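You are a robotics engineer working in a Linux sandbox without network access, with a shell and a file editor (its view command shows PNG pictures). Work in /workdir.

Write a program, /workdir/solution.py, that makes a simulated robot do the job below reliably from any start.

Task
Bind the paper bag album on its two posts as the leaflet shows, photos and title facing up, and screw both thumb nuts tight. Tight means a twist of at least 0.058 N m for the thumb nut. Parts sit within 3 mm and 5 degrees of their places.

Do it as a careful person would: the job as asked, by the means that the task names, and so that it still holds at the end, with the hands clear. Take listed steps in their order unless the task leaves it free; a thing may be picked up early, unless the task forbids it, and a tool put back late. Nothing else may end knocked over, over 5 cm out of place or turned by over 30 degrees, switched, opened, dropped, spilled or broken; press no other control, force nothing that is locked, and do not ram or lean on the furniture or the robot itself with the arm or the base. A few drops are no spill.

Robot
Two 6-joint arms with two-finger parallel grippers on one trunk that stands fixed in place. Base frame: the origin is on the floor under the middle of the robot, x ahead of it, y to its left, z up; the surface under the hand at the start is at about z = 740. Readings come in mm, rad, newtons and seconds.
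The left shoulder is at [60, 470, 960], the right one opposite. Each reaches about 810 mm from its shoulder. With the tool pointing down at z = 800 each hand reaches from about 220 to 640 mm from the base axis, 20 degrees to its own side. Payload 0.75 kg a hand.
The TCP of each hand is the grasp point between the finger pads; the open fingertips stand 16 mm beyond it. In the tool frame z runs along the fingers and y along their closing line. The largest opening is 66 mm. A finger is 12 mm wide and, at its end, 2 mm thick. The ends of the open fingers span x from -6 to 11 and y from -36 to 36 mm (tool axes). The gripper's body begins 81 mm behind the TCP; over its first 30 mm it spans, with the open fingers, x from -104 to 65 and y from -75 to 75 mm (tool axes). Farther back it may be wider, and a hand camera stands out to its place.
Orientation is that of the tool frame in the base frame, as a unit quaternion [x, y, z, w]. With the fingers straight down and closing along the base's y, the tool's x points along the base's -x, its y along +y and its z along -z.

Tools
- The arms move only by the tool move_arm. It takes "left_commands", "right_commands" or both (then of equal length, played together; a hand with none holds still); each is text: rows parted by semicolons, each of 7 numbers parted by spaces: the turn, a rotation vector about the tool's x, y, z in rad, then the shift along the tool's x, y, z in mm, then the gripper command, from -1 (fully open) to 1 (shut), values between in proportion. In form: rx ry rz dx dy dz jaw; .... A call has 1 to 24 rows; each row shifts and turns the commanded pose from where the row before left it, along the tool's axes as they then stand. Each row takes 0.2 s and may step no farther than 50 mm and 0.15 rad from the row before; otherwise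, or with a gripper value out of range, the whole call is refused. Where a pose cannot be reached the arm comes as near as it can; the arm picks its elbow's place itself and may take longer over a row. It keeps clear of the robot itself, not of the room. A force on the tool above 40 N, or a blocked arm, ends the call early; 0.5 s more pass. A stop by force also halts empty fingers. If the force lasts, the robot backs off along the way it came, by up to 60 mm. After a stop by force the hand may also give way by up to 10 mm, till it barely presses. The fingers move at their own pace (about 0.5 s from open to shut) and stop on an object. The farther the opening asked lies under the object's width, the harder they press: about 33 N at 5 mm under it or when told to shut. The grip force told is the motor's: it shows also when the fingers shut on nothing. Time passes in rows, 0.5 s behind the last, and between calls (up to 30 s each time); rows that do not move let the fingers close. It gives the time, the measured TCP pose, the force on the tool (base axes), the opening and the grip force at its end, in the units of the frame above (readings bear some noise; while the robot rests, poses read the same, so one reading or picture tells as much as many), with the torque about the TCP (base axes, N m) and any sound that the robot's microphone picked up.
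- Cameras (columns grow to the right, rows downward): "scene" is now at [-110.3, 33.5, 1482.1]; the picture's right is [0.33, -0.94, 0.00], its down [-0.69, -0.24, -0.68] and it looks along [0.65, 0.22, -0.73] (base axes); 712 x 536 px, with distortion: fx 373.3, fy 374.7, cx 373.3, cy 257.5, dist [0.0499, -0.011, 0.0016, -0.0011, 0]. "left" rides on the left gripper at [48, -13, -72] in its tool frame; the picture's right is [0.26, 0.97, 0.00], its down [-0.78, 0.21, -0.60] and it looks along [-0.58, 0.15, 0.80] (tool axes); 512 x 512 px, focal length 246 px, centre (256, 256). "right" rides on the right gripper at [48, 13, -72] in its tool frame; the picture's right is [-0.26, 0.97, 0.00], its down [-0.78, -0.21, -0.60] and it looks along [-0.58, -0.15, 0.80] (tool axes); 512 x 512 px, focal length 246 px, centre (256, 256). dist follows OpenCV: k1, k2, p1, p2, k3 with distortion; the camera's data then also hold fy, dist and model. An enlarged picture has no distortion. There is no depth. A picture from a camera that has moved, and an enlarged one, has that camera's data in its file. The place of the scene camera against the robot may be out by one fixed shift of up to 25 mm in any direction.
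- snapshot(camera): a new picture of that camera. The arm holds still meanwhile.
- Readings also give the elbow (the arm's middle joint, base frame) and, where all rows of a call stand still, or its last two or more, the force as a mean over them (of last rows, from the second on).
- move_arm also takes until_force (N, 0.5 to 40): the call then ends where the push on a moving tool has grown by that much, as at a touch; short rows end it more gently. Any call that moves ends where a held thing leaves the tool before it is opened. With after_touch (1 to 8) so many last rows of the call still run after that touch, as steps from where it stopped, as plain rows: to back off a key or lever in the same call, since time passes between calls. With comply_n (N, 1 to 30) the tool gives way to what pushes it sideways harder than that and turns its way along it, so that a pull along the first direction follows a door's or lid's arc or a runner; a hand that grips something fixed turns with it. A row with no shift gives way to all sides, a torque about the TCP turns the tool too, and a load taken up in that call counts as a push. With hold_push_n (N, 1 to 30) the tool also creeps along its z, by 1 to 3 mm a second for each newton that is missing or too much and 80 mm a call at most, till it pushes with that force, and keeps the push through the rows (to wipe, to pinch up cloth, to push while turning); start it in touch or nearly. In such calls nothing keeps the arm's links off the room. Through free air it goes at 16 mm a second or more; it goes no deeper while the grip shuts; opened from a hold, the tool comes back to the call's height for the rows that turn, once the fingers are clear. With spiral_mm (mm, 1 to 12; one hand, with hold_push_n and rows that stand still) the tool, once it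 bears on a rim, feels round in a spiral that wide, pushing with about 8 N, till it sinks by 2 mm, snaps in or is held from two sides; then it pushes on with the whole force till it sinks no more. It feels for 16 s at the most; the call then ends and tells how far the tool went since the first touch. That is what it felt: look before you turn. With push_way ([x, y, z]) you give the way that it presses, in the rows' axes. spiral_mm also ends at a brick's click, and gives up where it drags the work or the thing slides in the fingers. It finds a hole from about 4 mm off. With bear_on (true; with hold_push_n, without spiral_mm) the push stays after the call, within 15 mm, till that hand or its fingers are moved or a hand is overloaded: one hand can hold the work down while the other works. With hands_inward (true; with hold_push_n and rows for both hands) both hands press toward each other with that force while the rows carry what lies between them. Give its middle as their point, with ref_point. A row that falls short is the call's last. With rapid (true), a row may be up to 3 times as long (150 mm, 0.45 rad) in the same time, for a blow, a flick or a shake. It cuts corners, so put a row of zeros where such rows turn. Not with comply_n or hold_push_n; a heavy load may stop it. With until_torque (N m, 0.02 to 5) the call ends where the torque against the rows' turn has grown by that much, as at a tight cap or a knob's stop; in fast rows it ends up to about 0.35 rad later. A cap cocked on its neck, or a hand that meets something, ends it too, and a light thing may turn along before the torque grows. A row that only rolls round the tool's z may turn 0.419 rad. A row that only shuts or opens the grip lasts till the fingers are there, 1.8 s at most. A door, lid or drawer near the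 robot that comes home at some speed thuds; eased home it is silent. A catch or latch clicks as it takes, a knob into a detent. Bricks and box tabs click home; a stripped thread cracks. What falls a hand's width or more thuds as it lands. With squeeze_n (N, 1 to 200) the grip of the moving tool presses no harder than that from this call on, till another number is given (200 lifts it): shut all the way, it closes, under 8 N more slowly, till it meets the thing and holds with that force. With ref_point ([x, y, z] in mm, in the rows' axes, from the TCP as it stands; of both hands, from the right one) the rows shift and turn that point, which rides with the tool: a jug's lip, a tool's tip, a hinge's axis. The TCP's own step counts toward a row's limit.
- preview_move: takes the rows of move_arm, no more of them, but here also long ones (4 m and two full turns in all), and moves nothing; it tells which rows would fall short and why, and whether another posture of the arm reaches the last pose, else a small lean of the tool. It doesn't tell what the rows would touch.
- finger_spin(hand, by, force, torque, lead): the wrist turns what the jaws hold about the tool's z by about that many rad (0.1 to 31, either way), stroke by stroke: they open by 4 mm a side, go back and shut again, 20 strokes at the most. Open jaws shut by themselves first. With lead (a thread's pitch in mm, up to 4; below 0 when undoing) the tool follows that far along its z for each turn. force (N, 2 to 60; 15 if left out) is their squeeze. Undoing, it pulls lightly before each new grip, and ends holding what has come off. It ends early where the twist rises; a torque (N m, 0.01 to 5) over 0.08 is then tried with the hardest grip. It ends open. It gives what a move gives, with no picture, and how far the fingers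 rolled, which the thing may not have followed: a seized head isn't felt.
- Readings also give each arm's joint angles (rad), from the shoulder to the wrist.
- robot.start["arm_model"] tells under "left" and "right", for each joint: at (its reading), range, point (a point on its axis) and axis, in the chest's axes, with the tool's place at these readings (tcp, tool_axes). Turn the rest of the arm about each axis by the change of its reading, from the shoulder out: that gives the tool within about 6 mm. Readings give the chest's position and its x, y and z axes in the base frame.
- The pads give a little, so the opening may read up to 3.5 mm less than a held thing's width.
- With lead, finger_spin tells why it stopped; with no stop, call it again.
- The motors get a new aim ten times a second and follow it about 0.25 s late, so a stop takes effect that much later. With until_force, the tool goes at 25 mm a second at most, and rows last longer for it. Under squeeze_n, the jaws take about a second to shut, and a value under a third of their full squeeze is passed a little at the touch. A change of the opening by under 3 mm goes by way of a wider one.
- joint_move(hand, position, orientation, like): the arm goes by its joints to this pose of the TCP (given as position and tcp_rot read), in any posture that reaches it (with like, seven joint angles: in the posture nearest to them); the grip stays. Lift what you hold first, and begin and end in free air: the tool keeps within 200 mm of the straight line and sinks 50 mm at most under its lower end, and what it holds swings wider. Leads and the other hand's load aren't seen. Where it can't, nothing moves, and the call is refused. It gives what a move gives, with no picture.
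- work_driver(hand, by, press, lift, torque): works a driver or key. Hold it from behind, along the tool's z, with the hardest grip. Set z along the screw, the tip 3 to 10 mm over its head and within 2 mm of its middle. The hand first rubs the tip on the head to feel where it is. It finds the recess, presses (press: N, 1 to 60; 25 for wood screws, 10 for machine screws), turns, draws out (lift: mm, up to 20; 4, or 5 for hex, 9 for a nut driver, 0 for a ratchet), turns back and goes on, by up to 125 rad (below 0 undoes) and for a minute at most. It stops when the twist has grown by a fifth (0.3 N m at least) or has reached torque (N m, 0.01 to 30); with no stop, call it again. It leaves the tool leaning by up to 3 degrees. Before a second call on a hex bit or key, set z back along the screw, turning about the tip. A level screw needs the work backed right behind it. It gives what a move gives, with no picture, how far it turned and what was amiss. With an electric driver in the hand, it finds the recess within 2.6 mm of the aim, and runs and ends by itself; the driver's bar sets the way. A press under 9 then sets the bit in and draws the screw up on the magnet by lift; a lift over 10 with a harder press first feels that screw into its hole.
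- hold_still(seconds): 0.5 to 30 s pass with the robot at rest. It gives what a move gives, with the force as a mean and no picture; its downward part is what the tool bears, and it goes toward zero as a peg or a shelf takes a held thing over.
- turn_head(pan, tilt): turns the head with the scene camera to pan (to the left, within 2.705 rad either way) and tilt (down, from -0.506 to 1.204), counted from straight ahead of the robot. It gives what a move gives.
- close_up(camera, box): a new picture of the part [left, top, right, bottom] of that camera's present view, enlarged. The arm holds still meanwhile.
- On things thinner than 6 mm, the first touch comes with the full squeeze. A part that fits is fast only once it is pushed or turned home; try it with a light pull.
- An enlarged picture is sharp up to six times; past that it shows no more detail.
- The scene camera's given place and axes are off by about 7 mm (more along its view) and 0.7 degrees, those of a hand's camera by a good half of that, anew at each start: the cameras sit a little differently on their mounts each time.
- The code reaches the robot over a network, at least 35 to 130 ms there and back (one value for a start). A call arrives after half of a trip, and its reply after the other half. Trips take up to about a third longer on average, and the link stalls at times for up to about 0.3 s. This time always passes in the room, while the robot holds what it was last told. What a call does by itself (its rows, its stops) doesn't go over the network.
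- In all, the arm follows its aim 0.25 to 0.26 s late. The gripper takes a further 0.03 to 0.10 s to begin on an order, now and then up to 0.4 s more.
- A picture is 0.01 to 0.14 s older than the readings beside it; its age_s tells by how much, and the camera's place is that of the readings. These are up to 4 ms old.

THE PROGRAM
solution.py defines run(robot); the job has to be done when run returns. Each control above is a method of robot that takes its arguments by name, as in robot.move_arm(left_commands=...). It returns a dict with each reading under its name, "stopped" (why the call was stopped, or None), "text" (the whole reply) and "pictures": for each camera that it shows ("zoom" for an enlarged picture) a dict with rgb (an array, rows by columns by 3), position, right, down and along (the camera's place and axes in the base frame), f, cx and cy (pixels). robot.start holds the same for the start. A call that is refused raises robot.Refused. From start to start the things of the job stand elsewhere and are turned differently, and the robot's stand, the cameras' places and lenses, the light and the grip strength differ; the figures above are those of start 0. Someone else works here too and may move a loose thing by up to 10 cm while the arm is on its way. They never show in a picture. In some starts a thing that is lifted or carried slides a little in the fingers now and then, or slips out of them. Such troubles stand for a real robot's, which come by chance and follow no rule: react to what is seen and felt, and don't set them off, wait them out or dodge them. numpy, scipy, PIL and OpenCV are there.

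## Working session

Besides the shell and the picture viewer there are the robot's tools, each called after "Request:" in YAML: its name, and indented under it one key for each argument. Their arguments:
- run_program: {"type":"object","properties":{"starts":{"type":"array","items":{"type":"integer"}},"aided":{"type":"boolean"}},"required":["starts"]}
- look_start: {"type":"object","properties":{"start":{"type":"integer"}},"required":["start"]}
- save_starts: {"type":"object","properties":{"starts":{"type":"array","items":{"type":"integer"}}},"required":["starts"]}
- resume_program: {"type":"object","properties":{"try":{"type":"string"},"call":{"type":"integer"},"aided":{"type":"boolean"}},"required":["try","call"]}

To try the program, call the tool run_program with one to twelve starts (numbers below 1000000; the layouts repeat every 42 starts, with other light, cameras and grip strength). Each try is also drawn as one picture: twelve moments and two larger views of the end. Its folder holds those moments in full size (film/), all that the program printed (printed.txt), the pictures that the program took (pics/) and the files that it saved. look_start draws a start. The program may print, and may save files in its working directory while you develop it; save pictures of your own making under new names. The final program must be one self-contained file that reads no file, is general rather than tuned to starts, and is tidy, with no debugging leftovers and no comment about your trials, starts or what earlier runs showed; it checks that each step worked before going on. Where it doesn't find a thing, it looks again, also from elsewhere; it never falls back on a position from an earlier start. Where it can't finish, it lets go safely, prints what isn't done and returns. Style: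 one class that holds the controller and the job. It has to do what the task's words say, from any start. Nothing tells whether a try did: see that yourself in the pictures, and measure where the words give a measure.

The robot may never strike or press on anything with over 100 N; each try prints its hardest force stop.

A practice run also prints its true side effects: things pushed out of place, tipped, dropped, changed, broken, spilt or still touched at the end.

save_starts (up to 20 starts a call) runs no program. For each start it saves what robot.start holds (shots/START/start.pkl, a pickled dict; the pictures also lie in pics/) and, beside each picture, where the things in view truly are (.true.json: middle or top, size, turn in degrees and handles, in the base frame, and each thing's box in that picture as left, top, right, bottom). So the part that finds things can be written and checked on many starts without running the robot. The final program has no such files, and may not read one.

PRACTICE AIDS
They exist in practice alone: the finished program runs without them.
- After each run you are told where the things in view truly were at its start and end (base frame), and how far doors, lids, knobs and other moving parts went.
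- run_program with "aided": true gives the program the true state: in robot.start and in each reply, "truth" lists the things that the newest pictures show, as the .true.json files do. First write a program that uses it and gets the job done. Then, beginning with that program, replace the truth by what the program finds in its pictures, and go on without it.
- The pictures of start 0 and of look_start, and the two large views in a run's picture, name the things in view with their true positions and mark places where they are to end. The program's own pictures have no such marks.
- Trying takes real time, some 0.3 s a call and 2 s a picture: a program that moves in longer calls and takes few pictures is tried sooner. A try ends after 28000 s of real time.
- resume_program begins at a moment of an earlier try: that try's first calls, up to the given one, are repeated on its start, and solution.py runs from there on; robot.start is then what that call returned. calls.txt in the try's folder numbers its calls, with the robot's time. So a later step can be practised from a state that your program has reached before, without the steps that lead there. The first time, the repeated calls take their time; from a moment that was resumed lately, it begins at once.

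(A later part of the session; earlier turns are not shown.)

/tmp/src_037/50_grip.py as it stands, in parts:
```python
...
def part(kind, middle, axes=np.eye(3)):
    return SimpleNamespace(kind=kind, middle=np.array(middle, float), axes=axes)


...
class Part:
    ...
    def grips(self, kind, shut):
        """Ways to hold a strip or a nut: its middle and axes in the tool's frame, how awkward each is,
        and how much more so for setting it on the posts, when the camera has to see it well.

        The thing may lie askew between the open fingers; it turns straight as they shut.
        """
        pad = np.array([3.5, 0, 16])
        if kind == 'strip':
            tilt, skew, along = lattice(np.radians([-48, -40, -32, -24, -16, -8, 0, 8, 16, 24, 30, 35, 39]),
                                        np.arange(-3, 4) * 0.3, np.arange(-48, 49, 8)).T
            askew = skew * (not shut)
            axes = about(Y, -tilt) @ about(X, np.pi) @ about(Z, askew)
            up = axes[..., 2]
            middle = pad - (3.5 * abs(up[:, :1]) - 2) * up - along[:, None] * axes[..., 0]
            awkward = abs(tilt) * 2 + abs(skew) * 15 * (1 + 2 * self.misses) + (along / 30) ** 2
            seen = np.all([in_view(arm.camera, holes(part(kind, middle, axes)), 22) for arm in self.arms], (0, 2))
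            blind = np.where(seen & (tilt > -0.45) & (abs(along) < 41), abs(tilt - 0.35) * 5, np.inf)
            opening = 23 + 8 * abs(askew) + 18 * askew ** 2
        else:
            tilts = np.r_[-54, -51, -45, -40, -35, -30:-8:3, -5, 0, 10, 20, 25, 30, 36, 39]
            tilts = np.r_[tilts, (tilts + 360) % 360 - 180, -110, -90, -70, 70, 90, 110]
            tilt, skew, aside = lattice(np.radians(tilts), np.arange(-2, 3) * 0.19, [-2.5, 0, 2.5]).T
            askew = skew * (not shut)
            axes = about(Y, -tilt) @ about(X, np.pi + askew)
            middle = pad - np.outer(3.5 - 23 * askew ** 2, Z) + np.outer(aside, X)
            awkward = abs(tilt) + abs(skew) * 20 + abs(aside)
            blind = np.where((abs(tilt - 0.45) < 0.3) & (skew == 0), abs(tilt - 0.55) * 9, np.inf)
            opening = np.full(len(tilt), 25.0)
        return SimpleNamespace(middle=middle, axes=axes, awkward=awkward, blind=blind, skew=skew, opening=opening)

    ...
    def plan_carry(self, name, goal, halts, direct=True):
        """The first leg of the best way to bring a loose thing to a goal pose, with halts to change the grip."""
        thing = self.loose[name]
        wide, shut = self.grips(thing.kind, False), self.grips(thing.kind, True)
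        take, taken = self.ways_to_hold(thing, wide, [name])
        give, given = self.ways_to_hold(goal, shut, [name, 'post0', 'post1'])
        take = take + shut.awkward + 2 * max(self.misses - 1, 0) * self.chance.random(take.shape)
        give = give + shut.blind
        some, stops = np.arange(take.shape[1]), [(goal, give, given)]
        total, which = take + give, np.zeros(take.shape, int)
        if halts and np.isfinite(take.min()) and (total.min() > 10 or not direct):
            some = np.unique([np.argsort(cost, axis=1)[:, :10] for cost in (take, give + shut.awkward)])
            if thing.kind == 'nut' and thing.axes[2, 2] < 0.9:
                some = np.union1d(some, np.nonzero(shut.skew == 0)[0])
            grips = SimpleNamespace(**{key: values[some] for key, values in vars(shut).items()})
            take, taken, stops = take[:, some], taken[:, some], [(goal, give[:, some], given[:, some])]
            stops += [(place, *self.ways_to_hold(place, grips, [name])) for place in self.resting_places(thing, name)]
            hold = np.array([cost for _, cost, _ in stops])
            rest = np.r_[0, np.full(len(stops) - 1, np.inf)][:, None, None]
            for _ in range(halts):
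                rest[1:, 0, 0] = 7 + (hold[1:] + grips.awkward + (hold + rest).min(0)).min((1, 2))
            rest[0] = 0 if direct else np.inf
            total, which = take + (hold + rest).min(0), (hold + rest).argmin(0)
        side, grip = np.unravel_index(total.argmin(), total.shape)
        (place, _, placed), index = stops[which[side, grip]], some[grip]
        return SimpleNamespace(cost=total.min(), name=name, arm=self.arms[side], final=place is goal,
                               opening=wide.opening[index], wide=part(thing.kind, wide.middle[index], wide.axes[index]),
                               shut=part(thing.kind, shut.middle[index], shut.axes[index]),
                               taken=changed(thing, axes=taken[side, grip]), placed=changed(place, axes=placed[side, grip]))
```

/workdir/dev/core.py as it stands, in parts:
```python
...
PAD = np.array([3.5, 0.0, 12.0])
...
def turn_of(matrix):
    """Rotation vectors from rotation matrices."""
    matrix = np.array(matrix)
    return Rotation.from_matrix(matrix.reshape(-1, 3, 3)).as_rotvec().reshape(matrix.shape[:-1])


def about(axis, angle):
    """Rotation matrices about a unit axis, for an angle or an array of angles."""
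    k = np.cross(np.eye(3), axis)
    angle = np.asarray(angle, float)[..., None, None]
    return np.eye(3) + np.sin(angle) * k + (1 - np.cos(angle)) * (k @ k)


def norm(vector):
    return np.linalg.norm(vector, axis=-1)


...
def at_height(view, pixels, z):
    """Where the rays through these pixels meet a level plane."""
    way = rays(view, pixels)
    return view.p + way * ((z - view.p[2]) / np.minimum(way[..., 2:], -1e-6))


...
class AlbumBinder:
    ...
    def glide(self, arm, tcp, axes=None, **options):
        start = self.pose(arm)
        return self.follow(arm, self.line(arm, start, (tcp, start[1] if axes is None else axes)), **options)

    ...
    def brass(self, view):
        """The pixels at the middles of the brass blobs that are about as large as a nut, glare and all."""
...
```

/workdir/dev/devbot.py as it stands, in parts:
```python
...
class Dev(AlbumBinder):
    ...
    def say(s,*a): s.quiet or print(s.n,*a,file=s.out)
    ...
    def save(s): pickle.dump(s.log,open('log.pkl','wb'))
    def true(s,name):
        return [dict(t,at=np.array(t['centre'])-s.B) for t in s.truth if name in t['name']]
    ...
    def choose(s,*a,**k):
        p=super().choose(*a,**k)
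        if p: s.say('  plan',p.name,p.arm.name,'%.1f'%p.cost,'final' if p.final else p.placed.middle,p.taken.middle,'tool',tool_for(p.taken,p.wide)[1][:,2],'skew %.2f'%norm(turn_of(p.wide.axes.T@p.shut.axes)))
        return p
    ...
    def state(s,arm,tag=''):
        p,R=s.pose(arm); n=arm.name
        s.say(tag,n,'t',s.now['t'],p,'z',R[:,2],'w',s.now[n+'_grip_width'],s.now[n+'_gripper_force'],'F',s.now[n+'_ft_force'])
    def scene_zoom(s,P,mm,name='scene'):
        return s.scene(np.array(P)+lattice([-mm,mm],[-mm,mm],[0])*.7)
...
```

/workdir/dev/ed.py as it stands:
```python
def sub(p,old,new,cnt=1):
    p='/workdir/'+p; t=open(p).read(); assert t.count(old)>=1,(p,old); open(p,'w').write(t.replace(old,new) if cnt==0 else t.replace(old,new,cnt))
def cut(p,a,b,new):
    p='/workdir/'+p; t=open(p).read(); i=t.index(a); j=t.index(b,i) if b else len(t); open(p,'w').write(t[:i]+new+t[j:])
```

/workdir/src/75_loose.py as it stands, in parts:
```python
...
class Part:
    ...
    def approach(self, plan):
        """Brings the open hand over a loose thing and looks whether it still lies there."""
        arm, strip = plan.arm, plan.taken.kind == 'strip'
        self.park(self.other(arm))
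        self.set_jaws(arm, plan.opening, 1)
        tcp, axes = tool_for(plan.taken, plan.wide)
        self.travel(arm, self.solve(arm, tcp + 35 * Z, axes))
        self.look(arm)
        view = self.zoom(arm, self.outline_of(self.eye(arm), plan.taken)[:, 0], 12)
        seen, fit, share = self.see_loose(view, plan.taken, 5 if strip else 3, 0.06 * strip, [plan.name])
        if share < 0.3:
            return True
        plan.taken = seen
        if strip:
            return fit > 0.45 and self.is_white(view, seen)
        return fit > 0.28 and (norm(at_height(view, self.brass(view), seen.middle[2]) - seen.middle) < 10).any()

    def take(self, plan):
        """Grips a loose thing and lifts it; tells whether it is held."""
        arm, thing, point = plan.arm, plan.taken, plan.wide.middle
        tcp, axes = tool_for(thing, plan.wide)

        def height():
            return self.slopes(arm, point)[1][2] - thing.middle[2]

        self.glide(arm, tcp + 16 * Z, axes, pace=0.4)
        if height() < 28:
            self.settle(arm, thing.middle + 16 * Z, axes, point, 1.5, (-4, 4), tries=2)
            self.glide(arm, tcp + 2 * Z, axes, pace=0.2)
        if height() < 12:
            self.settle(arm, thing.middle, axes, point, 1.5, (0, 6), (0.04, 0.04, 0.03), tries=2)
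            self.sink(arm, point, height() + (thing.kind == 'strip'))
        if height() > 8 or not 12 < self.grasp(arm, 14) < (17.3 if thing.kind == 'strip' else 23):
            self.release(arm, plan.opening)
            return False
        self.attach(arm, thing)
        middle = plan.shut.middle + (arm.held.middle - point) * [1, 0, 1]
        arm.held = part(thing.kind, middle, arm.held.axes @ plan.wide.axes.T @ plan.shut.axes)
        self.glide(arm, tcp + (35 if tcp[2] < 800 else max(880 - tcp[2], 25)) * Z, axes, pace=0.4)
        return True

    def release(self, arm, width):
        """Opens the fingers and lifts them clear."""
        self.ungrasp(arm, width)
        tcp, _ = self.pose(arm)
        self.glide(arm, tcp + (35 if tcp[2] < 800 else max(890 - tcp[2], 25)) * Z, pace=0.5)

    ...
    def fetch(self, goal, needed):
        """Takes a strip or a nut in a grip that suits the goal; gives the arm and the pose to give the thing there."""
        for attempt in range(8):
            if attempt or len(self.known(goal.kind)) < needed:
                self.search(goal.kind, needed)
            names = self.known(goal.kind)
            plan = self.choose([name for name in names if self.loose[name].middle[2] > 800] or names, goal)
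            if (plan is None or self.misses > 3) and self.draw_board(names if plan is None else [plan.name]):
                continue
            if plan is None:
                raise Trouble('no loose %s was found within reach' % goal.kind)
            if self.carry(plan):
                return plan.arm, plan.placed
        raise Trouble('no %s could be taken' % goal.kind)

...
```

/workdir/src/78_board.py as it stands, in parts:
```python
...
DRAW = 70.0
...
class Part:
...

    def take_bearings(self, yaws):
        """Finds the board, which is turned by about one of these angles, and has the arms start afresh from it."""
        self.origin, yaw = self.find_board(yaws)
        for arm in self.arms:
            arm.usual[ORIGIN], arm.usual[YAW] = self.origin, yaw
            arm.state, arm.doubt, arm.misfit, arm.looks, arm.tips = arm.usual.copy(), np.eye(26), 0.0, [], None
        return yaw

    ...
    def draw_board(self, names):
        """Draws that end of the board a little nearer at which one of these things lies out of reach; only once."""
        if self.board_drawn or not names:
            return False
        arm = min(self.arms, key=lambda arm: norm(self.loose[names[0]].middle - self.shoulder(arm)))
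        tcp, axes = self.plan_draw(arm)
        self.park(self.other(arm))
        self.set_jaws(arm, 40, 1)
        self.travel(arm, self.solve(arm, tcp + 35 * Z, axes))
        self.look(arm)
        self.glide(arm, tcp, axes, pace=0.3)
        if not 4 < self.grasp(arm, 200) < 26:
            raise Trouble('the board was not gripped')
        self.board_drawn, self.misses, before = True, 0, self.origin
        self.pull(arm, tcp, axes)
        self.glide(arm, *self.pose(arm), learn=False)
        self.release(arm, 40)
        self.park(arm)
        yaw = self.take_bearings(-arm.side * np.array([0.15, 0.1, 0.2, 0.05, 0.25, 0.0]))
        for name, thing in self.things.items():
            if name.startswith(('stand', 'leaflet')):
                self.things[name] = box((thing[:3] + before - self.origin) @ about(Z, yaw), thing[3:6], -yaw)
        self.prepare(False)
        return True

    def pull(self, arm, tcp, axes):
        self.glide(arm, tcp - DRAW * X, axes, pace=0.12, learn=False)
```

View /workdir/runs/038_start318/film.png

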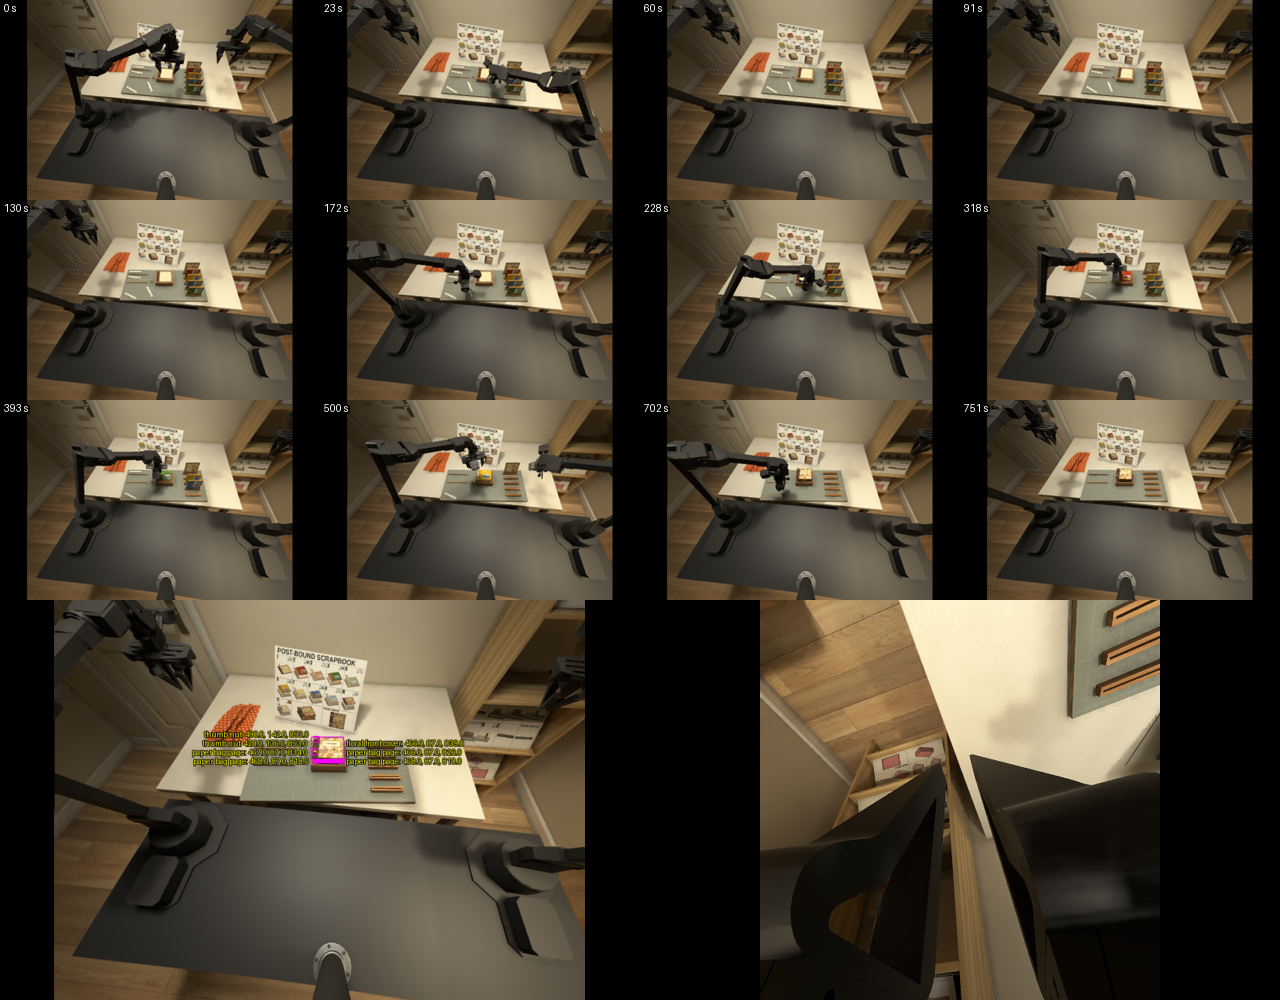

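```bash
cd /workdir; ls runs/038_start318/film; python3 -c "
from PIL import Image
a=Image.open('runs/038_start318/film.png').crop((285,715,375,790)).resize((720,600),Image.LANCZOS)
b=Image.open('runs/038_start213/film.png').crop((240,690,420,840)).resize((720,600),Image.LANCZOS)
m=Image.new('RGB',(1440,600)); m.paste(a,(0,0)); m.paste(b,(720,0)); m.save('/tmp/m.png')"
```

```text
00_0s.png
01_23s.png
02_60s.png
03_91s.png
04_130s.png
05_172s.png
06_228s.png
07_318s.png
08_393s.png
09_500s.png
10_702s.png
11_751s.png
```

View /tmp/m.png

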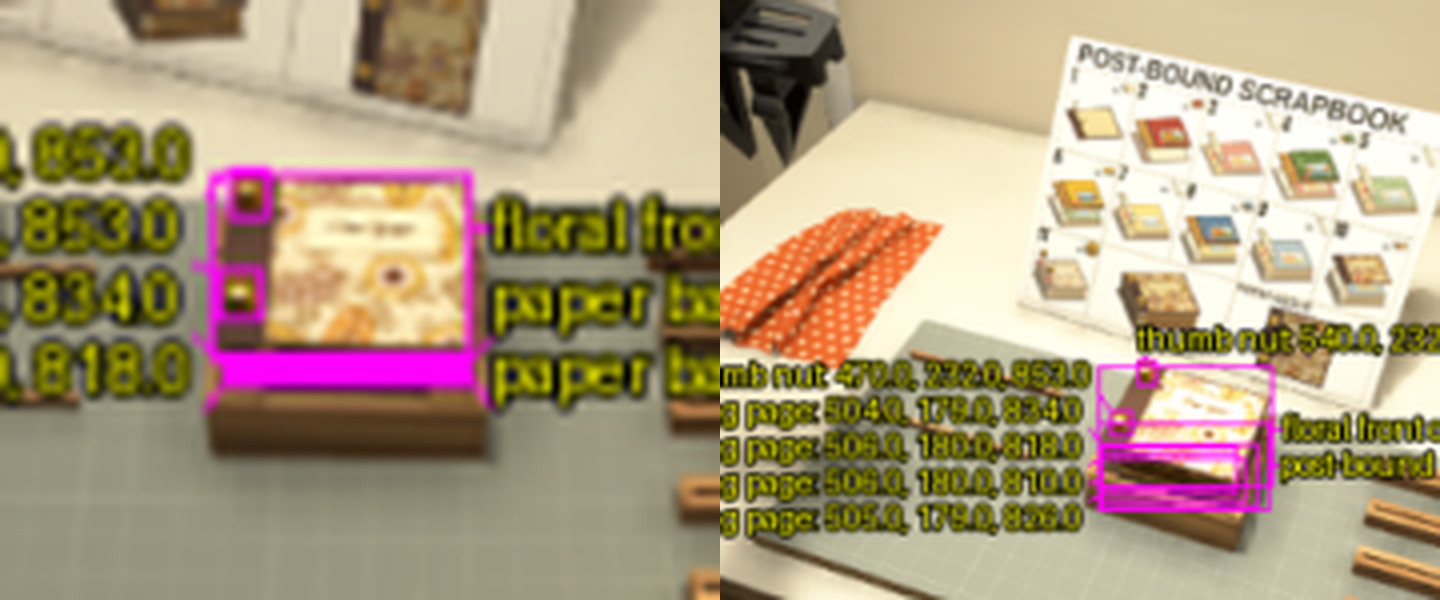

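```bash
cd /workdir; cp -r src /tmp/src_038; cat dev/ed.py; cat /tmp/t23.py; cat dev/feas.py; grep -n "board_drawn\|self.origin" src/*.py | cut -c1-140; grep -h "plan strip\|jaws 0\|MISSED" runs/038_start279/out.txt | cut -c1-170 | head -60
```

```text
def sub(p,old,new,cnt=1):
    p='/workdir/'+p; t=open(p).read(); assert t.count(old)>=1,(p,old); open(p,'w').write(t.replace(old,new) if cnt==0 else t.replace(old,new,cnt))
def cut(p,a,b,new):
    p='/workdir/'+p; t=open(p).read(); i=t.index(a); j=t.index(b,i) if b else len(t); open(p,'w').write(t[:i]+new+t[j:])
import sys; sys.path.insert(0,'/workdir/dev')
from feas import *
for n in map(int,sys.argv[1:]):
    b=world(n)
    kind='strip' if n in (27,20,22) else 'nut'
    name=max([k for k,t in b.loose.items() if t.kind==kind],key=lambda k:b.loose[k].middle[0]-b.loose[k].middle[1]*.5); t=b.loose[name]
    if kind=='strip':
        for i in range(4): del b.things['sheet%d'%i]
        b.things['stack']=block(*ALBUM,838)
    b.loose={name:t}; goal=part('strip',[40,52,846]) if kind=='strip' else part('nut',[75,52,853])
    o=[a.state.copy() for a in b.arms]; print(n,t.middle)
    for dx,dy,yaw in ((0,0,0),(-40,0,0),(-32,26,0),(-32,-26,0),(-35,0,8),(-35,0,-8),(-30,20,15),(-30,-20,-15)):
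        for a,s in zip(b.arms,o): a.state=s.copy(); a.state[ORIGIN]+=[dx,dy,0]; a.state[YAW]+=D(yaw)
        out=[]
        for b.caution in (1,.2,-.6):
            w=b.grips(kind,False); take,_=b.ways_to_hold(t,w,[name]); take=take+b.grips(kind,True).awkward
            s,i=np.unravel_index(take.argmin(),take.shape); out.append('%s%.0f k%.1f'%('LR'[s],take.min(),w.skew[i]))
            if take.min()<99: break
        print('  ',dx,dy,yaw,out,flush=True)
import sys,os,time; sys.path.insert(0,'/workdir/dev'); os.chdir('/tmp')
from mock import *
from devbot import *
ODD={22:(90,-90),25:(90,90),34:(90,90),5:(38,90)}
def world(n):
    b=mocked(Dev)(Mock(n)); b.aided_origin(); b.origin=b.B; b.furnish(); b.aided_survey()
    for t in b.loose.values():
        if t.kind=='nut' and n in ODD and abs(t.axes[2,2])<.95: t.axes=about(Z,D(ODD[n][1]))@about(Y,D(ODD[n][0]))
    if n in (10,16,24): b.loose['nutx']=changed(part('nut',[131,11,764.5] if n==10 else [129,15,764.5] if n==16 else [119,-12,764.5]),worth=2)
    return b
def tag(b,p,t,leg):
    return '%s%s%.0f/%d%s%s%s'%(t.kind[0],p.arm.name[0].upper(),min(p.cost,99),round(np.degrees(np.arctan2(-p.shut.axes[0,2],-p.shut.axes[2,2]))*-1),'k%.1f'%norm(turn_of(p.wide.axes.T@p.shut.axes)) if (p.wide.axes!=p.shut.axes).any() else '','' if p.final else '*','!%.1f'%b.caution if b.caution<1 else '')+(str(t.middle.astype(int))+str(round(np.degrees(np.arctan2(t.axes[1,0],t.axes[0,0])))) if p.cost>15 and not leg else '')
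if __name__=='__main__':
  for n in (map(int,sys.argv[1:]) if sys.argv[1:] else range(42)):
    t0=time.time(); b=world(n); out=[]
    for k in b.known('nut'):
        goal=part('nut',[75,52,853]); b.things['stack']=block((-18,98),(-64,64),846); late=b.plan_carry(k,goal,2).cost; b.things['stack']=block((-18,98),(-64,64),807)
        if not np.isfinite(late):
            for b.caution in (1,.2,-.6):
                p=b.plan_carry(k,goal,2,False)
                if p.cost<99: break
            out.append('EARLY '+tag(b,p,b.loose[k],0)); b.caution=1
            if p.cost<99: b.loose[k]=p.placed
    for step,slot in enumerate((3,0,2,1,4,None)):
        if slot is not None: del b.things['sheet%d'%slot]; b.top=min(811+8*step,843); b.things['stack']=block((-18,98),(-64,64),b.top+3)
        kind='strip' if step<4 else 'nut'
        goal=part('strip',[40,52,846]) if step<4 else part('nut',[75 if step==4 else 5,52,853])
        names=[k for k,t in b.loose.items() if t.kind==kind]
        if not names: continue
        for leg in range(4):
            for halts,b.caution,lim in ((0,1,10),(2,1,999),(2,.2,999),(2,-.6,999)):
                P={k:b.plan_carry(k,goal,halts) for k in names}
                if min(p.cost for p in P.values())<lim: break
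            k=min(P,key=lambda k:P[k].cost); p=P[k]; t=b.loose.pop(k)
            out.append(tag(b,p,t,leg)); b.caution=1
            if p.final or p.cost>98: break
            b.loose[k]=p.placed
    print(n,b.B[:2].astype(int),*out,'%.0fs'%(time.time()-t0),flush=True)
src/05_init.py:15:        self.chance, self.misses, self.origin, self.board_drawn = np.random.default_rng(0), 0, None, False
src/05_init.py:21:                           stand=block((-900, 178 - self.origin[0]), (-1200, 1200), 835), nest=block(*NEST, 803),
src/45_survey.py:44:                    if self.board_drawn:
src/78_board.py:9:        self.origin, yaw = self.find_board(yaws)
src/78_board.py:11:            arm.usual[ORIGIN], arm.usual[YAW] = self.origin, yaw
src/78_board.py:32:        if self.board_drawn or not names:
src/78_board.py:43:        self.board_drawn, self.misses, before = True, 0, self.origin
src/78_board.py:51:                self.things[name] = box((thing[:3] + before - self.origin) @ about(Z, yaw), thing[3:6], -yaw)
56   jaws 0 -> 6.7 32.6 dt 1.0
79   plan strip10 left 0.9 final [ 53.09 189.1  760.  ] tool [ 0.15  0.23 -0.96] skew 0.00
88   jaws 0 -> 15.4 13.2 dt 1.2
110   jaws 0 -> 6.7 33.5 dt 1.0
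129   plan strip13 left 0.9 final [-24.05 262.25 760.  ] tool [ 0.02  0.27 -0.96] skew 0.00
139   jaws 0 -> 15.4 11.6 dt 1.4
159   jaws 0 -> 6.7 32.9 dt 1.2
178   plan strip14 left 0.9 final [-128.15  253.    760.  ] tool [-0.2  -0.19 -0.96] skew 0.00
191   jaws 0 -> 15.4 13.1 dt 1.2
216   jaws 0 -> 6.7 33.0 dt 1.0
242   jaws 0 -> 19.9 32.8 dt 0.9
282   plan strip19 right 23.7 [-110.  -90.  760.] [145.49 -99.05 760.  ] tool [ 0.28  0.3  -0.91] skew 0.60
290   jaws 0 -> 21.7 12.6 dt 1.7
292   MISSED
296   plan strip22 right 39.4 [-110.  -90.  760.] [143.75 -98.2  760.  ] tool [ 0.3   0.27 -0.91] skew 0.60
304   jaws 0 -> 18.8 11.8 dt 6.1
306   MISSED
310   plan strip25 right 59.1 [-110.  -90.  760.] [142.69 -97.65 760.  ] tool [ 0.32  0.26 -0.91] skew 0.60
320   jaws 0 -> 20.3 12.4 dt 2.2
322   MISSED
327   plan strip28 right 42.2 [-110.  -90.  760.] [140.56 -96.25 760.  ] tool [ 0.34  0.4  -0.85] skew 0.30
336   jaws 0 -> 17.9 11.8 dt 1.2
338   MISSED
342   plan strip31 right 53.5 [-110.  -90.  760.] [139.51 -95.28 760.  ] tool [ 0.27  0.3  -0.91] skew 0.30
350   jaws 0 -> 18.2 12.2 dt 1.1
352   MISSED
357   plan strip34 right 63.1 [-110.  -90.  760.] [139.16 -94.5  760.  ] tool [ 0.28  0.3  -0.91] skew 0.30
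365   jaws 0 -> 18.2 12.5 dt 1.2
367   MISSED
371   plan strip37 right 74.3 [-110.  -90.  760.] [139.86 -94.15 760.  ] tool [ 0.28  0.29 -0.91] skew 0.30
379   jaws 0 -> 17.9 11.8 dt 1.5
381   MISSED
391   plan strip40 right 85.7 [-110.  -90.  760.] [139.75 -93.45 760.  ] tool [ 0.2   0.19 -0.96] skew 0.30
399   jaws 0 -> 15.4 12.2 dt 1.3
411   plan strip43 left 0.9 final [-109.91  -89.16  760.  ] tool [-0.11 -0.25 -0.96] skew 0.00
420   jaws 0 -> 15.4 12.6 dt 1.2
444   jaws 0 -> 2.3 32.9 dt 0.9
472   jaws 0 -> 17.7 11.0 dt 1.3
501   jaws 0 -> 17.7 13.2 dt 1.1
```

```bash
cd /workdir; cat src/30_plan.py
```

```text
# A finger's outline: its z, its two ends along x, and its inner and outer face beyond the pad.
FINGER = np.array([[16, 0, 7, 0, 2], [8, -3, 9, 0, 6], [0, -6, 11, 0, 10], [-10, -10, 12, 1, 15],
                   [-22, -15, 14, 2, 21], [-34, -20, 16, 3, 26], [-46, -26, 23, 4, 29],
                   [-57, -31, 28, 5, 29], [-76, -24, 18, 6, 29]], float)
# The rest of the hand as boxes in the tool's frame: rail, camera, motor, bracket and wrist.
BODY = np.array([[-22, 17, -75, 75, -108, -78], [39, 65, -23, 23, -97, -73], [-40, 12, -23, 23, -136, -88],
                 [-116, -40, -22, 22, -142, -97], [-24, 24, -26, 26, -200, -136]], float)
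# Half sizes of the boxes, from the floor up, round the mount of an arm.
MOUNT = ((100, 100, 900), (62, 62, 1005))
PARKED = np.array([-0.05, -0.15, 1.6, 0.0, 1.5, 0.0])
#FUNC
def box(middle, half, yaw=0.0):
    return np.r_[middle, half, yaw]


def block(x, y, top):
    """An upright box that stands on the floor."""
    return box([np.mean(x), np.mean(y), top / 2], [np.ptp(x) / 2, np.ptp(y) / 2, top / 2])


def distances(points, boxes):
    """The distance from each point to the nearest box, right up to 80 mm; negative inside."""
    points = np.asarray(points, np.float32)
    least = np.full(points.shape[:-1], 1e3, np.float32)
    boxes, flat = np.array(boxes, np.float32).reshape(-1, 7), points.reshape(-1, 3)
    span = np.where(boxes[:, 6:] == 0, boxes[:, 3:6], norm(boxes[:, 3:6])[:, None]) + 80
    near = ((boxes[:, :3] + span > flat.min(0, initial=1e4)) & (boxes[:, :3] - span < flat.max(0, initial=-1e4))).all(1)
    for x, y, z, half_x, half_y, half_z, yaw in boxes[near]:
        dx, dy, cos, sin = points[..., 0] - x, points[..., 1] - y, np.cos(yaw), np.sin(yaw)
        a, b = abs(cos * dx + sin * dy) - half_x, abs(cos * dy - sin * dx) - half_y
        c = abs(points[..., 2] - z) - half_z
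        outside = np.sqrt(np.maximum(a, 0) ** 2 + np.maximum(b, 0) ** 2 + np.maximum(c, 0) ** 2)
        least = np.minimum(least, outside + np.minimum(np.maximum(np.maximum(a, b), c), 0))
    return least


def rim(thing):
    """Points along the upper edges of a box and down its corners."""
    x, y, z, half_x, half_y, half_z, _ = thing
    points = lattice(*[np.linspace(-half, half, int(half / 7) + 2) for half in (half_x, half_y)], -18 * np.arange(5))
    sides = (abs(points[:, :2]) > [half_x - 1, half_y - 1]).sum(1)
    return points[sides + (points[:, 2] == 0) > 1] + [x, y, z + half_z]


def boxes_of(ranges):
    ranges = np.reshape(ranges, (-1, 3, 2))
    return np.c_[ranges.mean(2), np.ptp(ranges, axis=2) / 2, np.zeros(len(ranges))]


def frame(along, closing):
    """Tool axes from the way the fingers point and the line on which they close."""
    along = unit(np.asarray(along, float))
    across = unit(np.cross(closing, along))
    return np.stack([across, np.cross(along, across), along + 0 * across], -1)
class Part:
    # ------------------------------------------------------------ free ways

    @staticmethod
    def finger_points(opening):
        side = [[x, opening / 2 + y, z] for z, *ends in FINGER for x in ends[:2] for y in ends[2:]]
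        return np.array([side, np.array(side) * [1, -1, 1]])

    def hand_points(self, arm, opening):
        """Points on the hand and its load in the tool's frame, the room that each needs, and its extra room to the other arm."""
        fingers = self.finger_points(opening).reshape(-1, 3)
        body = [lattice(*[np.linspace(low, high, int((high - low) / 32) + 2) for low, high in part.reshape(3, 2)])
                for part in BODY]
        load = np.zeros((0, 3)) if arm.held is None else arm.held.middle + corners(arm.held.kind) @ arm.held.axes.T
        points = np.vstack([fingers, *body, load])
        own = np.arange(len(points)) < len(points) - len(load)
        return points, own * self.caution * np.clip(-0.05 * points[:, 2], 0, 6), np.where(own, 20, 4)

    def obstacles(self, without=()):
        boxes = {**self.things, **{name: bounds(thing) for name, thing in self.loose.items()}}
        return [value for name, value in boxes.items() if name not in without]

    def other(self, arm):
        return self.right if arm is self.left else self.left

    def shoulder(self, arm):
        return (arm.shoulder - arm.state[ORIGIN]) @ about(Z, arm.state[YAW])

    def arm_spheres(self, arm, q):
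        """Middles and radii of spheres round an arm's links."""
        elbow, wrist, _, _ = self.links(arm, q)
        middles = [elbow + share * (self.shoulder(arm) - elbow) for share in (0.5, 0.25, 0)]
        middles += [elbow + share * (wrist - elbow) for share in np.linspace(0.15, 1, 7)]
        return np.stack(middles, -2), np.array([55] * 3 + [45] * 7)

    def room_to_mate(self, mate, q, points):
        """How far these points are from the other arm, its hand and its load."""
        middles, radii = self.arm_spheres(mate, q)
        room = distances(points, np.c_[middles, np.outer(radii, [0.8] * 3), 0 * radii])
        tcp, axes = self.pose(mate, q)
        points = (points - tcp) @ axes
        if mate.held is not None:
            load = box([0, -50, 0], [50, 58, 0]) if mate.held.kind == 'sheet' else box([0, 0, 0], [55, 0, 0])
            room = np.minimum(room, distances((points - mate.held.middle) @ mate.held.axes, load))
        return np.minimum(room, distances(points, boxes_of([*BODY, [-30, 28, -62, 62, -80, -30], [-18, 16, -55, 55, -30, 16]])))

    def clearance(self, arm, q, opening=None, without=(), mate_at=None):
        """The room that the arm has to spare at each of these postures; very low beyond its joints' ends."""
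        q, mate = np.atleast_2d(q), self.other(arm)
        spare = np.full(len(q), -1e3)
        valid = ((q > JOINT_LOW) & (q < JOINT_HIGH)).all(1)
        if not valid.any():
            return spare
        opening = (1 - arm.jaw) * OPENING / 2 if opening is None else opening
        hand, room, apart = self.hand_points(arm, opening)
        tcp, axes = self.pose(arm, q[valid])
        hand = tcp[:, None] + hand @ axes.transpose(0, 2, 1)
        middles, radii = self.arm_spheres(arm, q[valid])
        points, room, apart = np.concatenate([hand, middles], 1), np.r_[room, radii], np.r_[apart, 0 * radii + 20]
        mounts = [box(self.shoulder(each) * [1, 1, 0], half) for each in self.arms for half in MOUNT]
        free = [distances(points, self.obstacles(without)) - room, distances(hand, mounts) - 10,
                self.room_to_mate(mate, self.joints(mate) if mate_at is None else mate_at, points) - room - apart]
        if arm.held is not None:
            free += [norm(hand - middles[:, i, None]) - 60 for i in range(3)]
        rims = np.vstack([np.zeros(3)] + [rim(thing) for name, thing in self.things.items()
                                          if name not in without and thing[3:5].max() < 80 and thing[2] + thing[5] > 800])
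        rims = rims[((rims > hand.min((0, 1)) - 30) & (rims < hand.max((0, 1)) + 30)).all(1)]
        roots = [[-24, 20, *np.sort([side * (opening / 2 + 4), side * (opening / 2 + 27)]), -76, -40] for side in (-1, 1)]
        free.append(distances((rims - tcp[:, None]) @ axes, boxes_of([*BODY, *roots])) - 3 * self.caution)
        spare[valid] = np.hstack(free).min(1)
        return spare

    @staticmethod
    def between(*postures):
        return np.vstack([np.linspace(a, b, int(abs(b - a).max() / 0.03) + 2)[1:]
                          for a, b in zip(postures, postures[1:])])

    def route(self, arm, goal):
        """Joint readings along a free way to this posture, or None."""
        ends = np.clip([self.joints(arm), goal], JOINT_LOW + 0.002, JOINT_HIGH - 0.002)
        spare, places = self.clearance(arm, ends), self.pose(arm, ends)[0]
        slack = np.minimum(spare - 1, 0.6 * spare)

        def advance(a, b):
            """The postures from a toward b, as far as they are free."""
            path = self.between(a, b)
            needed = np.minimum(slack + 0.12 * norm(self.pose(arm, path)[0][:, None] - places), 15).min(1)
            free = np.cumprod(self.clearance(arm, path) > needed)
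            return path[:free.sum()], free.all()

        chance, scale = self.chance, np.array([1, 1, 1, 0.4, 0.4, 0.3])
        trees, order = [[[ends[0]]], [[ends[1]]]], None
        for attempt in range(1000):
            side = attempt % 2
            tcp, axes = self.pose(arm, trees[side][chance.integers(len(trees[side]))][-1])
            if attempt == 0:
                target = ends[0]
            elif attempt % 8 in (3, 4):
                target = trees[side][-1][-1] - 0.4 * chance.random() * np.eye(6)[1]
            elif attempt % 4 < 2 or attempt < 8:
                shifts = chance.random((16, 2)) @ [70 * Z, -60 * axes[:, 2]] + chance.normal(0, min(attempt, 40), (16, 3))
                targets = self.solve(arm, tcp + shifts * chance.uniform(0.3, 1), axes + np.zeros((16, 1, 1)))
                target = targets[np.minimum(self.clearance(arm, targets), 20).argmax()]
            else:
                target = ends[0] + chance.random() * (ends[1] - ends[0]) + chance.normal(-0.3 * np.eye(6)[1], 0.2 / scale)
            reached = []
            for tree in (trees[side], trees[1 - side]):
                branch = min(tree, key=lambda way: norm((way[-1] - target) * scale))
                path, whole = advance(branch[-1], target)
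                if len(path) < 3 and not whole:
                    break
                target = target if whole else path[-2]
                tree.append(branch + [target])
                reached.append(whole)
            if reached[1:] == [True]:
                order = trees[0][-1] + trees[1][-1][-2::-1]
                break
        if order is None:
            return None
        short = [0]
        while short[-1] < len(order) - 1:
            short.append(next((i for i in range(len(order) - 1, short[-1] + 1, -1)
                               if advance(order[short[-1]], order[i])[1]), short[-1] + 1))
        return self.between(*[order[i] for i in short])

    def travel(self, arm, goal, pace=1.0):
        """Goes to a posture by a free way."""
        if arm.calls > 25:
            self.take_up(arm)
        path = self.route(arm, goal)
        if path is None:
            raise Trouble('no free way for the %s arm' % arm.name)
        if not self.follow(arm, path, pace):
            raise Trouble('the %s arm was stopped on its way' % arm.name)

    def park(self, arm):
        if abs(self.joints(arm) - PARKED).max() > 0.08:
            self.travel(arm, PARKED)

    def unhidden(self, arm, pixels, opening):
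        """Which pixels of a hand's picture are neither off its edge nor on its fingers."""
        mask = np.zeros((512, 512), np.uint8)
        camera = changed(arm.camera, p=arm.camera.p + arm.state[SEAT])
        for finger in self.finger_points(opening):
            cv2.fillConvexPoly(mask, cv2.convexHull(np.round(project(camera, finger[:-4])).astype(np.int32)), 1)
        mask[[0, -1]] = mask[:, [0, -1]] = 1
        room = cv2.distanceTransform(1 - mask, cv2.DIST_L2, 3)
        u, v = np.moveaxis(np.clip(pixels, 0, 511).astype(int), -1, 0)
        return room[v, u]

    def viewpoint(self, arm, points, distance, toward=Z, leeway=0.6, without=()):
        """A posture from which the hand's camera sees these points, from about the given side."""
        points = np.asarray(points, float)
        middle, chance, count = points.mean(0), self.chance, 6000
        side = unit(toward + chance.normal(0, leeway / 2, (count, 3)) * chance.random((count, 1)))
        span = distance * chance.uniform(0.95, 1.4, count)
        sight = unit(rays(arm.camera, chance.uniform([150, 60], [362, 360], (count, 2))))
        axes = frame(-side, chance.normal(size=(count, 3))) @ frame(sight, Y).transpose(0, 2, 1)
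        eye = middle + side * span[:, None]
        q = self.solve(arm, eye - axes @ (arm.camera.p + arm.state[SEAT]), axes)
        local = (points - eye[:, None]) @ axes @ arm.camera.R
        room = self.unhidden(arm, local[..., :2] / np.maximum(local[..., 2:], 1) * arm.camera.f + arm.camera.c,
                             (1 - arm.jaw) * OPENING / 2).min(1)
        cost = (4 * norm(side - toward) / leeway + 3 * span / distance - np.minimum(room, 40) / 20
                + 0.4 * norm((q - self.joints(arm)) * [1, 1, 1, 0.5, 0.5, 0.5]))
        good = np.nonzero((room > 12) & ((q > JOINT_LOW + 0.1) & (q < JOINT_HIGH - 0.1)).all(1))[0]
        good = good[np.argsort(cost[good])][:300]
        lines = points[:, None] + np.linspace(0.08, 1, 30)[:, None] * (eye[good, None, None] - points[:, None])
        open_view = distances(lines, self.obstacles(without)) > 0
        good = good[open_view.all((1, 2)) & (self.clearance(arm, q[good]) > 15)]
        return q[good[0]] if len(good) else None

    def calibrate(self, arm):
        """Looks at the mat from a few sides, to learn how the arm truly stands."""
        spot = np.array([-70, 150, MAT] if arm is self.left else [-60, -115, MAT])
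        views = []
        self.set_jaws(arm, OPENING, 1)
        for x, y, distance, aside in ((0, 0, 260, 0), (-0.5, 0, 180, 0), (0, 0.5, 180, 0), (0, 0.3, 320, 80),
                                      (-0.4, 0.4, 240, 60), (0.2, 0, 200, 110), (-0.3, 0, 330, 30)):
            posture = self.viewpoint(arm, [spot + aside * arm.side * Y], distance if arm.looks else max(distance, 260),
                                     unit(np.array([x, -y * arm.side, 1])), 0.7)
            if posture is not None:
                self.travel(arm, posture)
                views.append(self.look(arm))
            if len(arm.looks) > 2 and len(views) > 2:
                self.see_fingers(arm, views)
            if len(arm.looks) > 3 and arm.tips is not None:
                return
        if len(arm.looks) < 2:
            raise Trouble('the %s camera did not see the mat' % arm.name)
```

```bash
cd /workdir; cat > /tmp/e1.py <<'EOF'
import sys; sys.path.insert(0,'/workdir/dev')
from ed import *
sub('src/50_grip.py',"        The thing may lie askew between the open fingers; it turns straight as they shut.\n",
"        The thing may lie askew between the open fingers; a nut turns straight as they shut, a strip seldom does.\n")
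sub('src/50_grip.py',"""            askew = skew * (not shut)
            axes = about(Y, -tilt) @ about(X, np.pi) @ about(Z, askew)
""","""            axes = about(Y, -tilt) @ about(X, np.pi) @ about(Z, skew)
""")
sub('src/50_grip.py',"abs(skew) * 15 * (1 + 2 * self.misses)","abs(skew) * 20 * (1 + self.misses)")
sub('src/50_grip.py',"seen & (tilt > -0.45) & (abs(along) < 41), abs","seen & (tilt > -0.45) & (abs(along) < 41) & (skew == 0), abs")
sub('src/50_grip.py',"23 + 8 * abs(askew) + 18 * askew ** 2","23 + 8 * abs(skew) + 18 * skew ** 2")
sub('src/50_grip.py',"np.arange(-2, 3) * 0.19","[-0.19, 0, 0.19]")
sub('src/50_grip.py',"""                               opening=wide.opening[index], wide=part(thing.kind, wide.middle[index], wide.axes[index]),
""","""                               opening=wide.opening[index], skew=wide.skew[index],
                               wide=part(thing.kind, wide.middle[index], wide.axes[index]),
""")
sub('src/75_loose.py',"""        return fit > 0.28 and (norm(at_height(view, self.brass(view), seen.middle[2]) - seen.middle) < 10).any()
""","""        shines = (norm(at_height(view, self.brass(view), seen.middle[2]) - seen.middle) < 10).any()
        return fit > (0.28 if shines else 0.58)
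""")
sub('src/75_loose.py',"(17.3 if thing.kind == 'strip' else 23):","(17.3 + 12 * abs(plan.skew) if thing.kind == 'strip' else 23):")
sub('src/75_loose.py',"""        arm.held = part(thing.kind, middle, arm.held.axes @ plan.wide.axes.T @ plan.shut.axes)
""","""        swing = np.sign(plan.skew) * np.interp(arm.gripped, [15.4, 18.1, 23], [0, 0.3, 0.6]) - plan.skew
        swung = about(plan.shut.axes[:, 2], swing * (thing.kind == 'strip'))
        arm.held = part(thing.kind, PAD + swung @ (middle - PAD), swung @ arm.held.axes @ plan.wide.axes.T @ plan.shut.axes)
""")
sub('src/75_loose.py',"self.misses > 3","self.misses > 2",0)
sub('src/78_board.py',"""        self.glide(arm, tcp, axes, pace=0.3)
""","""        self.glide(arm, tcp - 3 * Z, axes, pace=0.3, learn=False)
""")
sub('src/78_board.py',"        self.pull(arm, tcp, axes)\n","        self.glide(arm, tcp - DRAW * X - 9 * Z, axes, pace=0.12, learn=False)\n")
cut('src/78_board.py',"\n    def pull(",None,"")
cut('dev/devbot.py',"    def pull(","    def take_bearings","""    def release(s,arm,width):
        if width==40: s.state(arm,'  PULLED'); s.scene_zoom([0,0,790],330); s.say('  PULLED',[(t['at'],t['yaw']+90) for t in s.true('board')])
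        super().release(arm,width)
    def draw_board(s,names):
        s.say('  DRAW?',names,s.board_drawn); return super().draw_board(names)
""")
sub('dev/devbot.py',"'skew %.2f'%norm(turn_of(p.wide.axes.T@p.shut.axes))","'skew %.2f'%p.skew")
sub('dev/feas.py',"'k%.1f'%norm(turn_of(p.wide.axes.T@p.shut.axes)) if (p.wide.axes!=p.shut.axes).any() else ''","'k%.1f'%p.skew if p.skew else ''")
EOF
python3 /tmp/e1.py; python3 dev/build.py; tail -25 src/78_board.py; cd /tmp; (timeout 560 python3 /workdir/dev/feas.py 3 10 16 17 19 20 22 > /tmp/f1.txt 2>&1 &); timeout 560 python3 /workdir/dev/feas.py 24 25 27 32 33 34 40 5 > /tmp/f2.txt 2>&1; sleep 20; cat /tmp/f1.txt /tmp/f2.txt | cut -c1-250
```

```text
    def draw_board(self, names):
        """Draws that end of the board a little nearer at which one of these things lies out of reach; only once."""
        if self.board_drawn or not names:
            return False
        arm = min(self.arms, key=lambda arm: norm(self.loose[names[0]].middle - self.shoulder(arm)))
        tcp, axes = self.plan_draw(arm)
        self.park(self.other(arm))
        self.set_jaws(arm, 40, 1)
        self.travel(arm, self.solve(arm, tcp + 35 * Z, axes))
        self.look(arm)
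        self.glide(arm, tcp - 3 * Z, axes, pace=0.3, learn=False)
        if not 4 < self.grasp(arm, 200) < 26:
            raise Trouble('the board was not gripped')
        self.board_drawn, self.misses, before = True, 0, self.origin
        self.glide(arm, tcp - DRAW * X - 9 * Z, axes, pace=0.12, learn=False)
        self.glide(arm, *self.pose(arm), learn=False)
        self.release(arm, 40)
        self.park(arm)
        yaw = self.take_bearings(-arm.side * np.array([0.15, 0.1, 0.2, 0.05, 0.25, 0.0]))
        for name, thing in self.things.items():
            if name.startswith(('stand', 'leaflet')):
                self.things[name] = box((thing[:3] + before - self.origin) @ about(Z, yaw), thing[3:6], -yaw)
        self.prepare(False)
        return True
3 [465 180] EARLY nL36/153k0.2*!-0.6[199 -42 746]-160 sL1/16 sL1/16 sL1/16 sL1/16 nL1/30 nL11/126* nL1/36 39s
10 [415 130] sL1/16 sL1/16 sL1/16 sL2/16 nL1/30 nL14/0* nL1/30 32s
16 [465  80] EARLY nL23/-12k-0.2*!-0.6[129  15 764]0 sL1/16 sL1/16 sL1/16 sL1/16 nL1/30 nL1/30 25s
17 [415 -70] EARLY nR13/-21k0.2* sR1/16 sL2/30 sL2/30 sL3/24 nR1/30 nL1/30 19s
19 [465 -20] sL2/24 sL2/24 sL2/24 sL23/-48k-0.3*[153 103 760]-98 sL2/24 nL1/30 nL1/30 16s
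20 [465 -20] sL2/24 sL2/24 sR6/39 sR31/-32k0.9*!-0.6[155 -41 760]93 sL2/24 nL1/30 nL1/30 19s
24 [465  80] EARLY nL99/-54k-0.2!-0.6[119 -12 764]0 sL1/16 sL1/16 sL1/16 sL1/16 nL1/30 nL99/-54k-0.2!-0.6[119 -12 764]0 26s
25 [465  30] sL1/16 sL1/16 sL1/16 sL1/16 nL1/36 nR2/36 17s
27 [465  80] sL1/16 sL1/16 sL1/16 sL99/-48k-0.9!-0.6[ 145 -100  760]81 nL1/30 nL1/30 19s
32 [515 -20] sL3/35 sL3/35 sL3/35 sL24/39k-0.6*[156 275 760]-95 sL3/35 nL2/39 nL1/30 14s
33 [515 -20] sL3/35 sL5/24 sL5/39 sL23/-48k-0.3*[150 252 760]87 sL3/35 nL2/39 nR2/36 15s
34 [465 -20] sL2/24 sL2/24 sL2/24 sL2/24 nL1/30 nL1/36 13s
40 [515 -70] sL9/39 sL10/39 sL11/39 sL12/39 nR12/126* nR3/39 nL5/39 30s
5 [515 -20] sL3/35 sL3/30 sL6/24 sR13/16* sL3/35 nL2/36 nL6/25 11s
```

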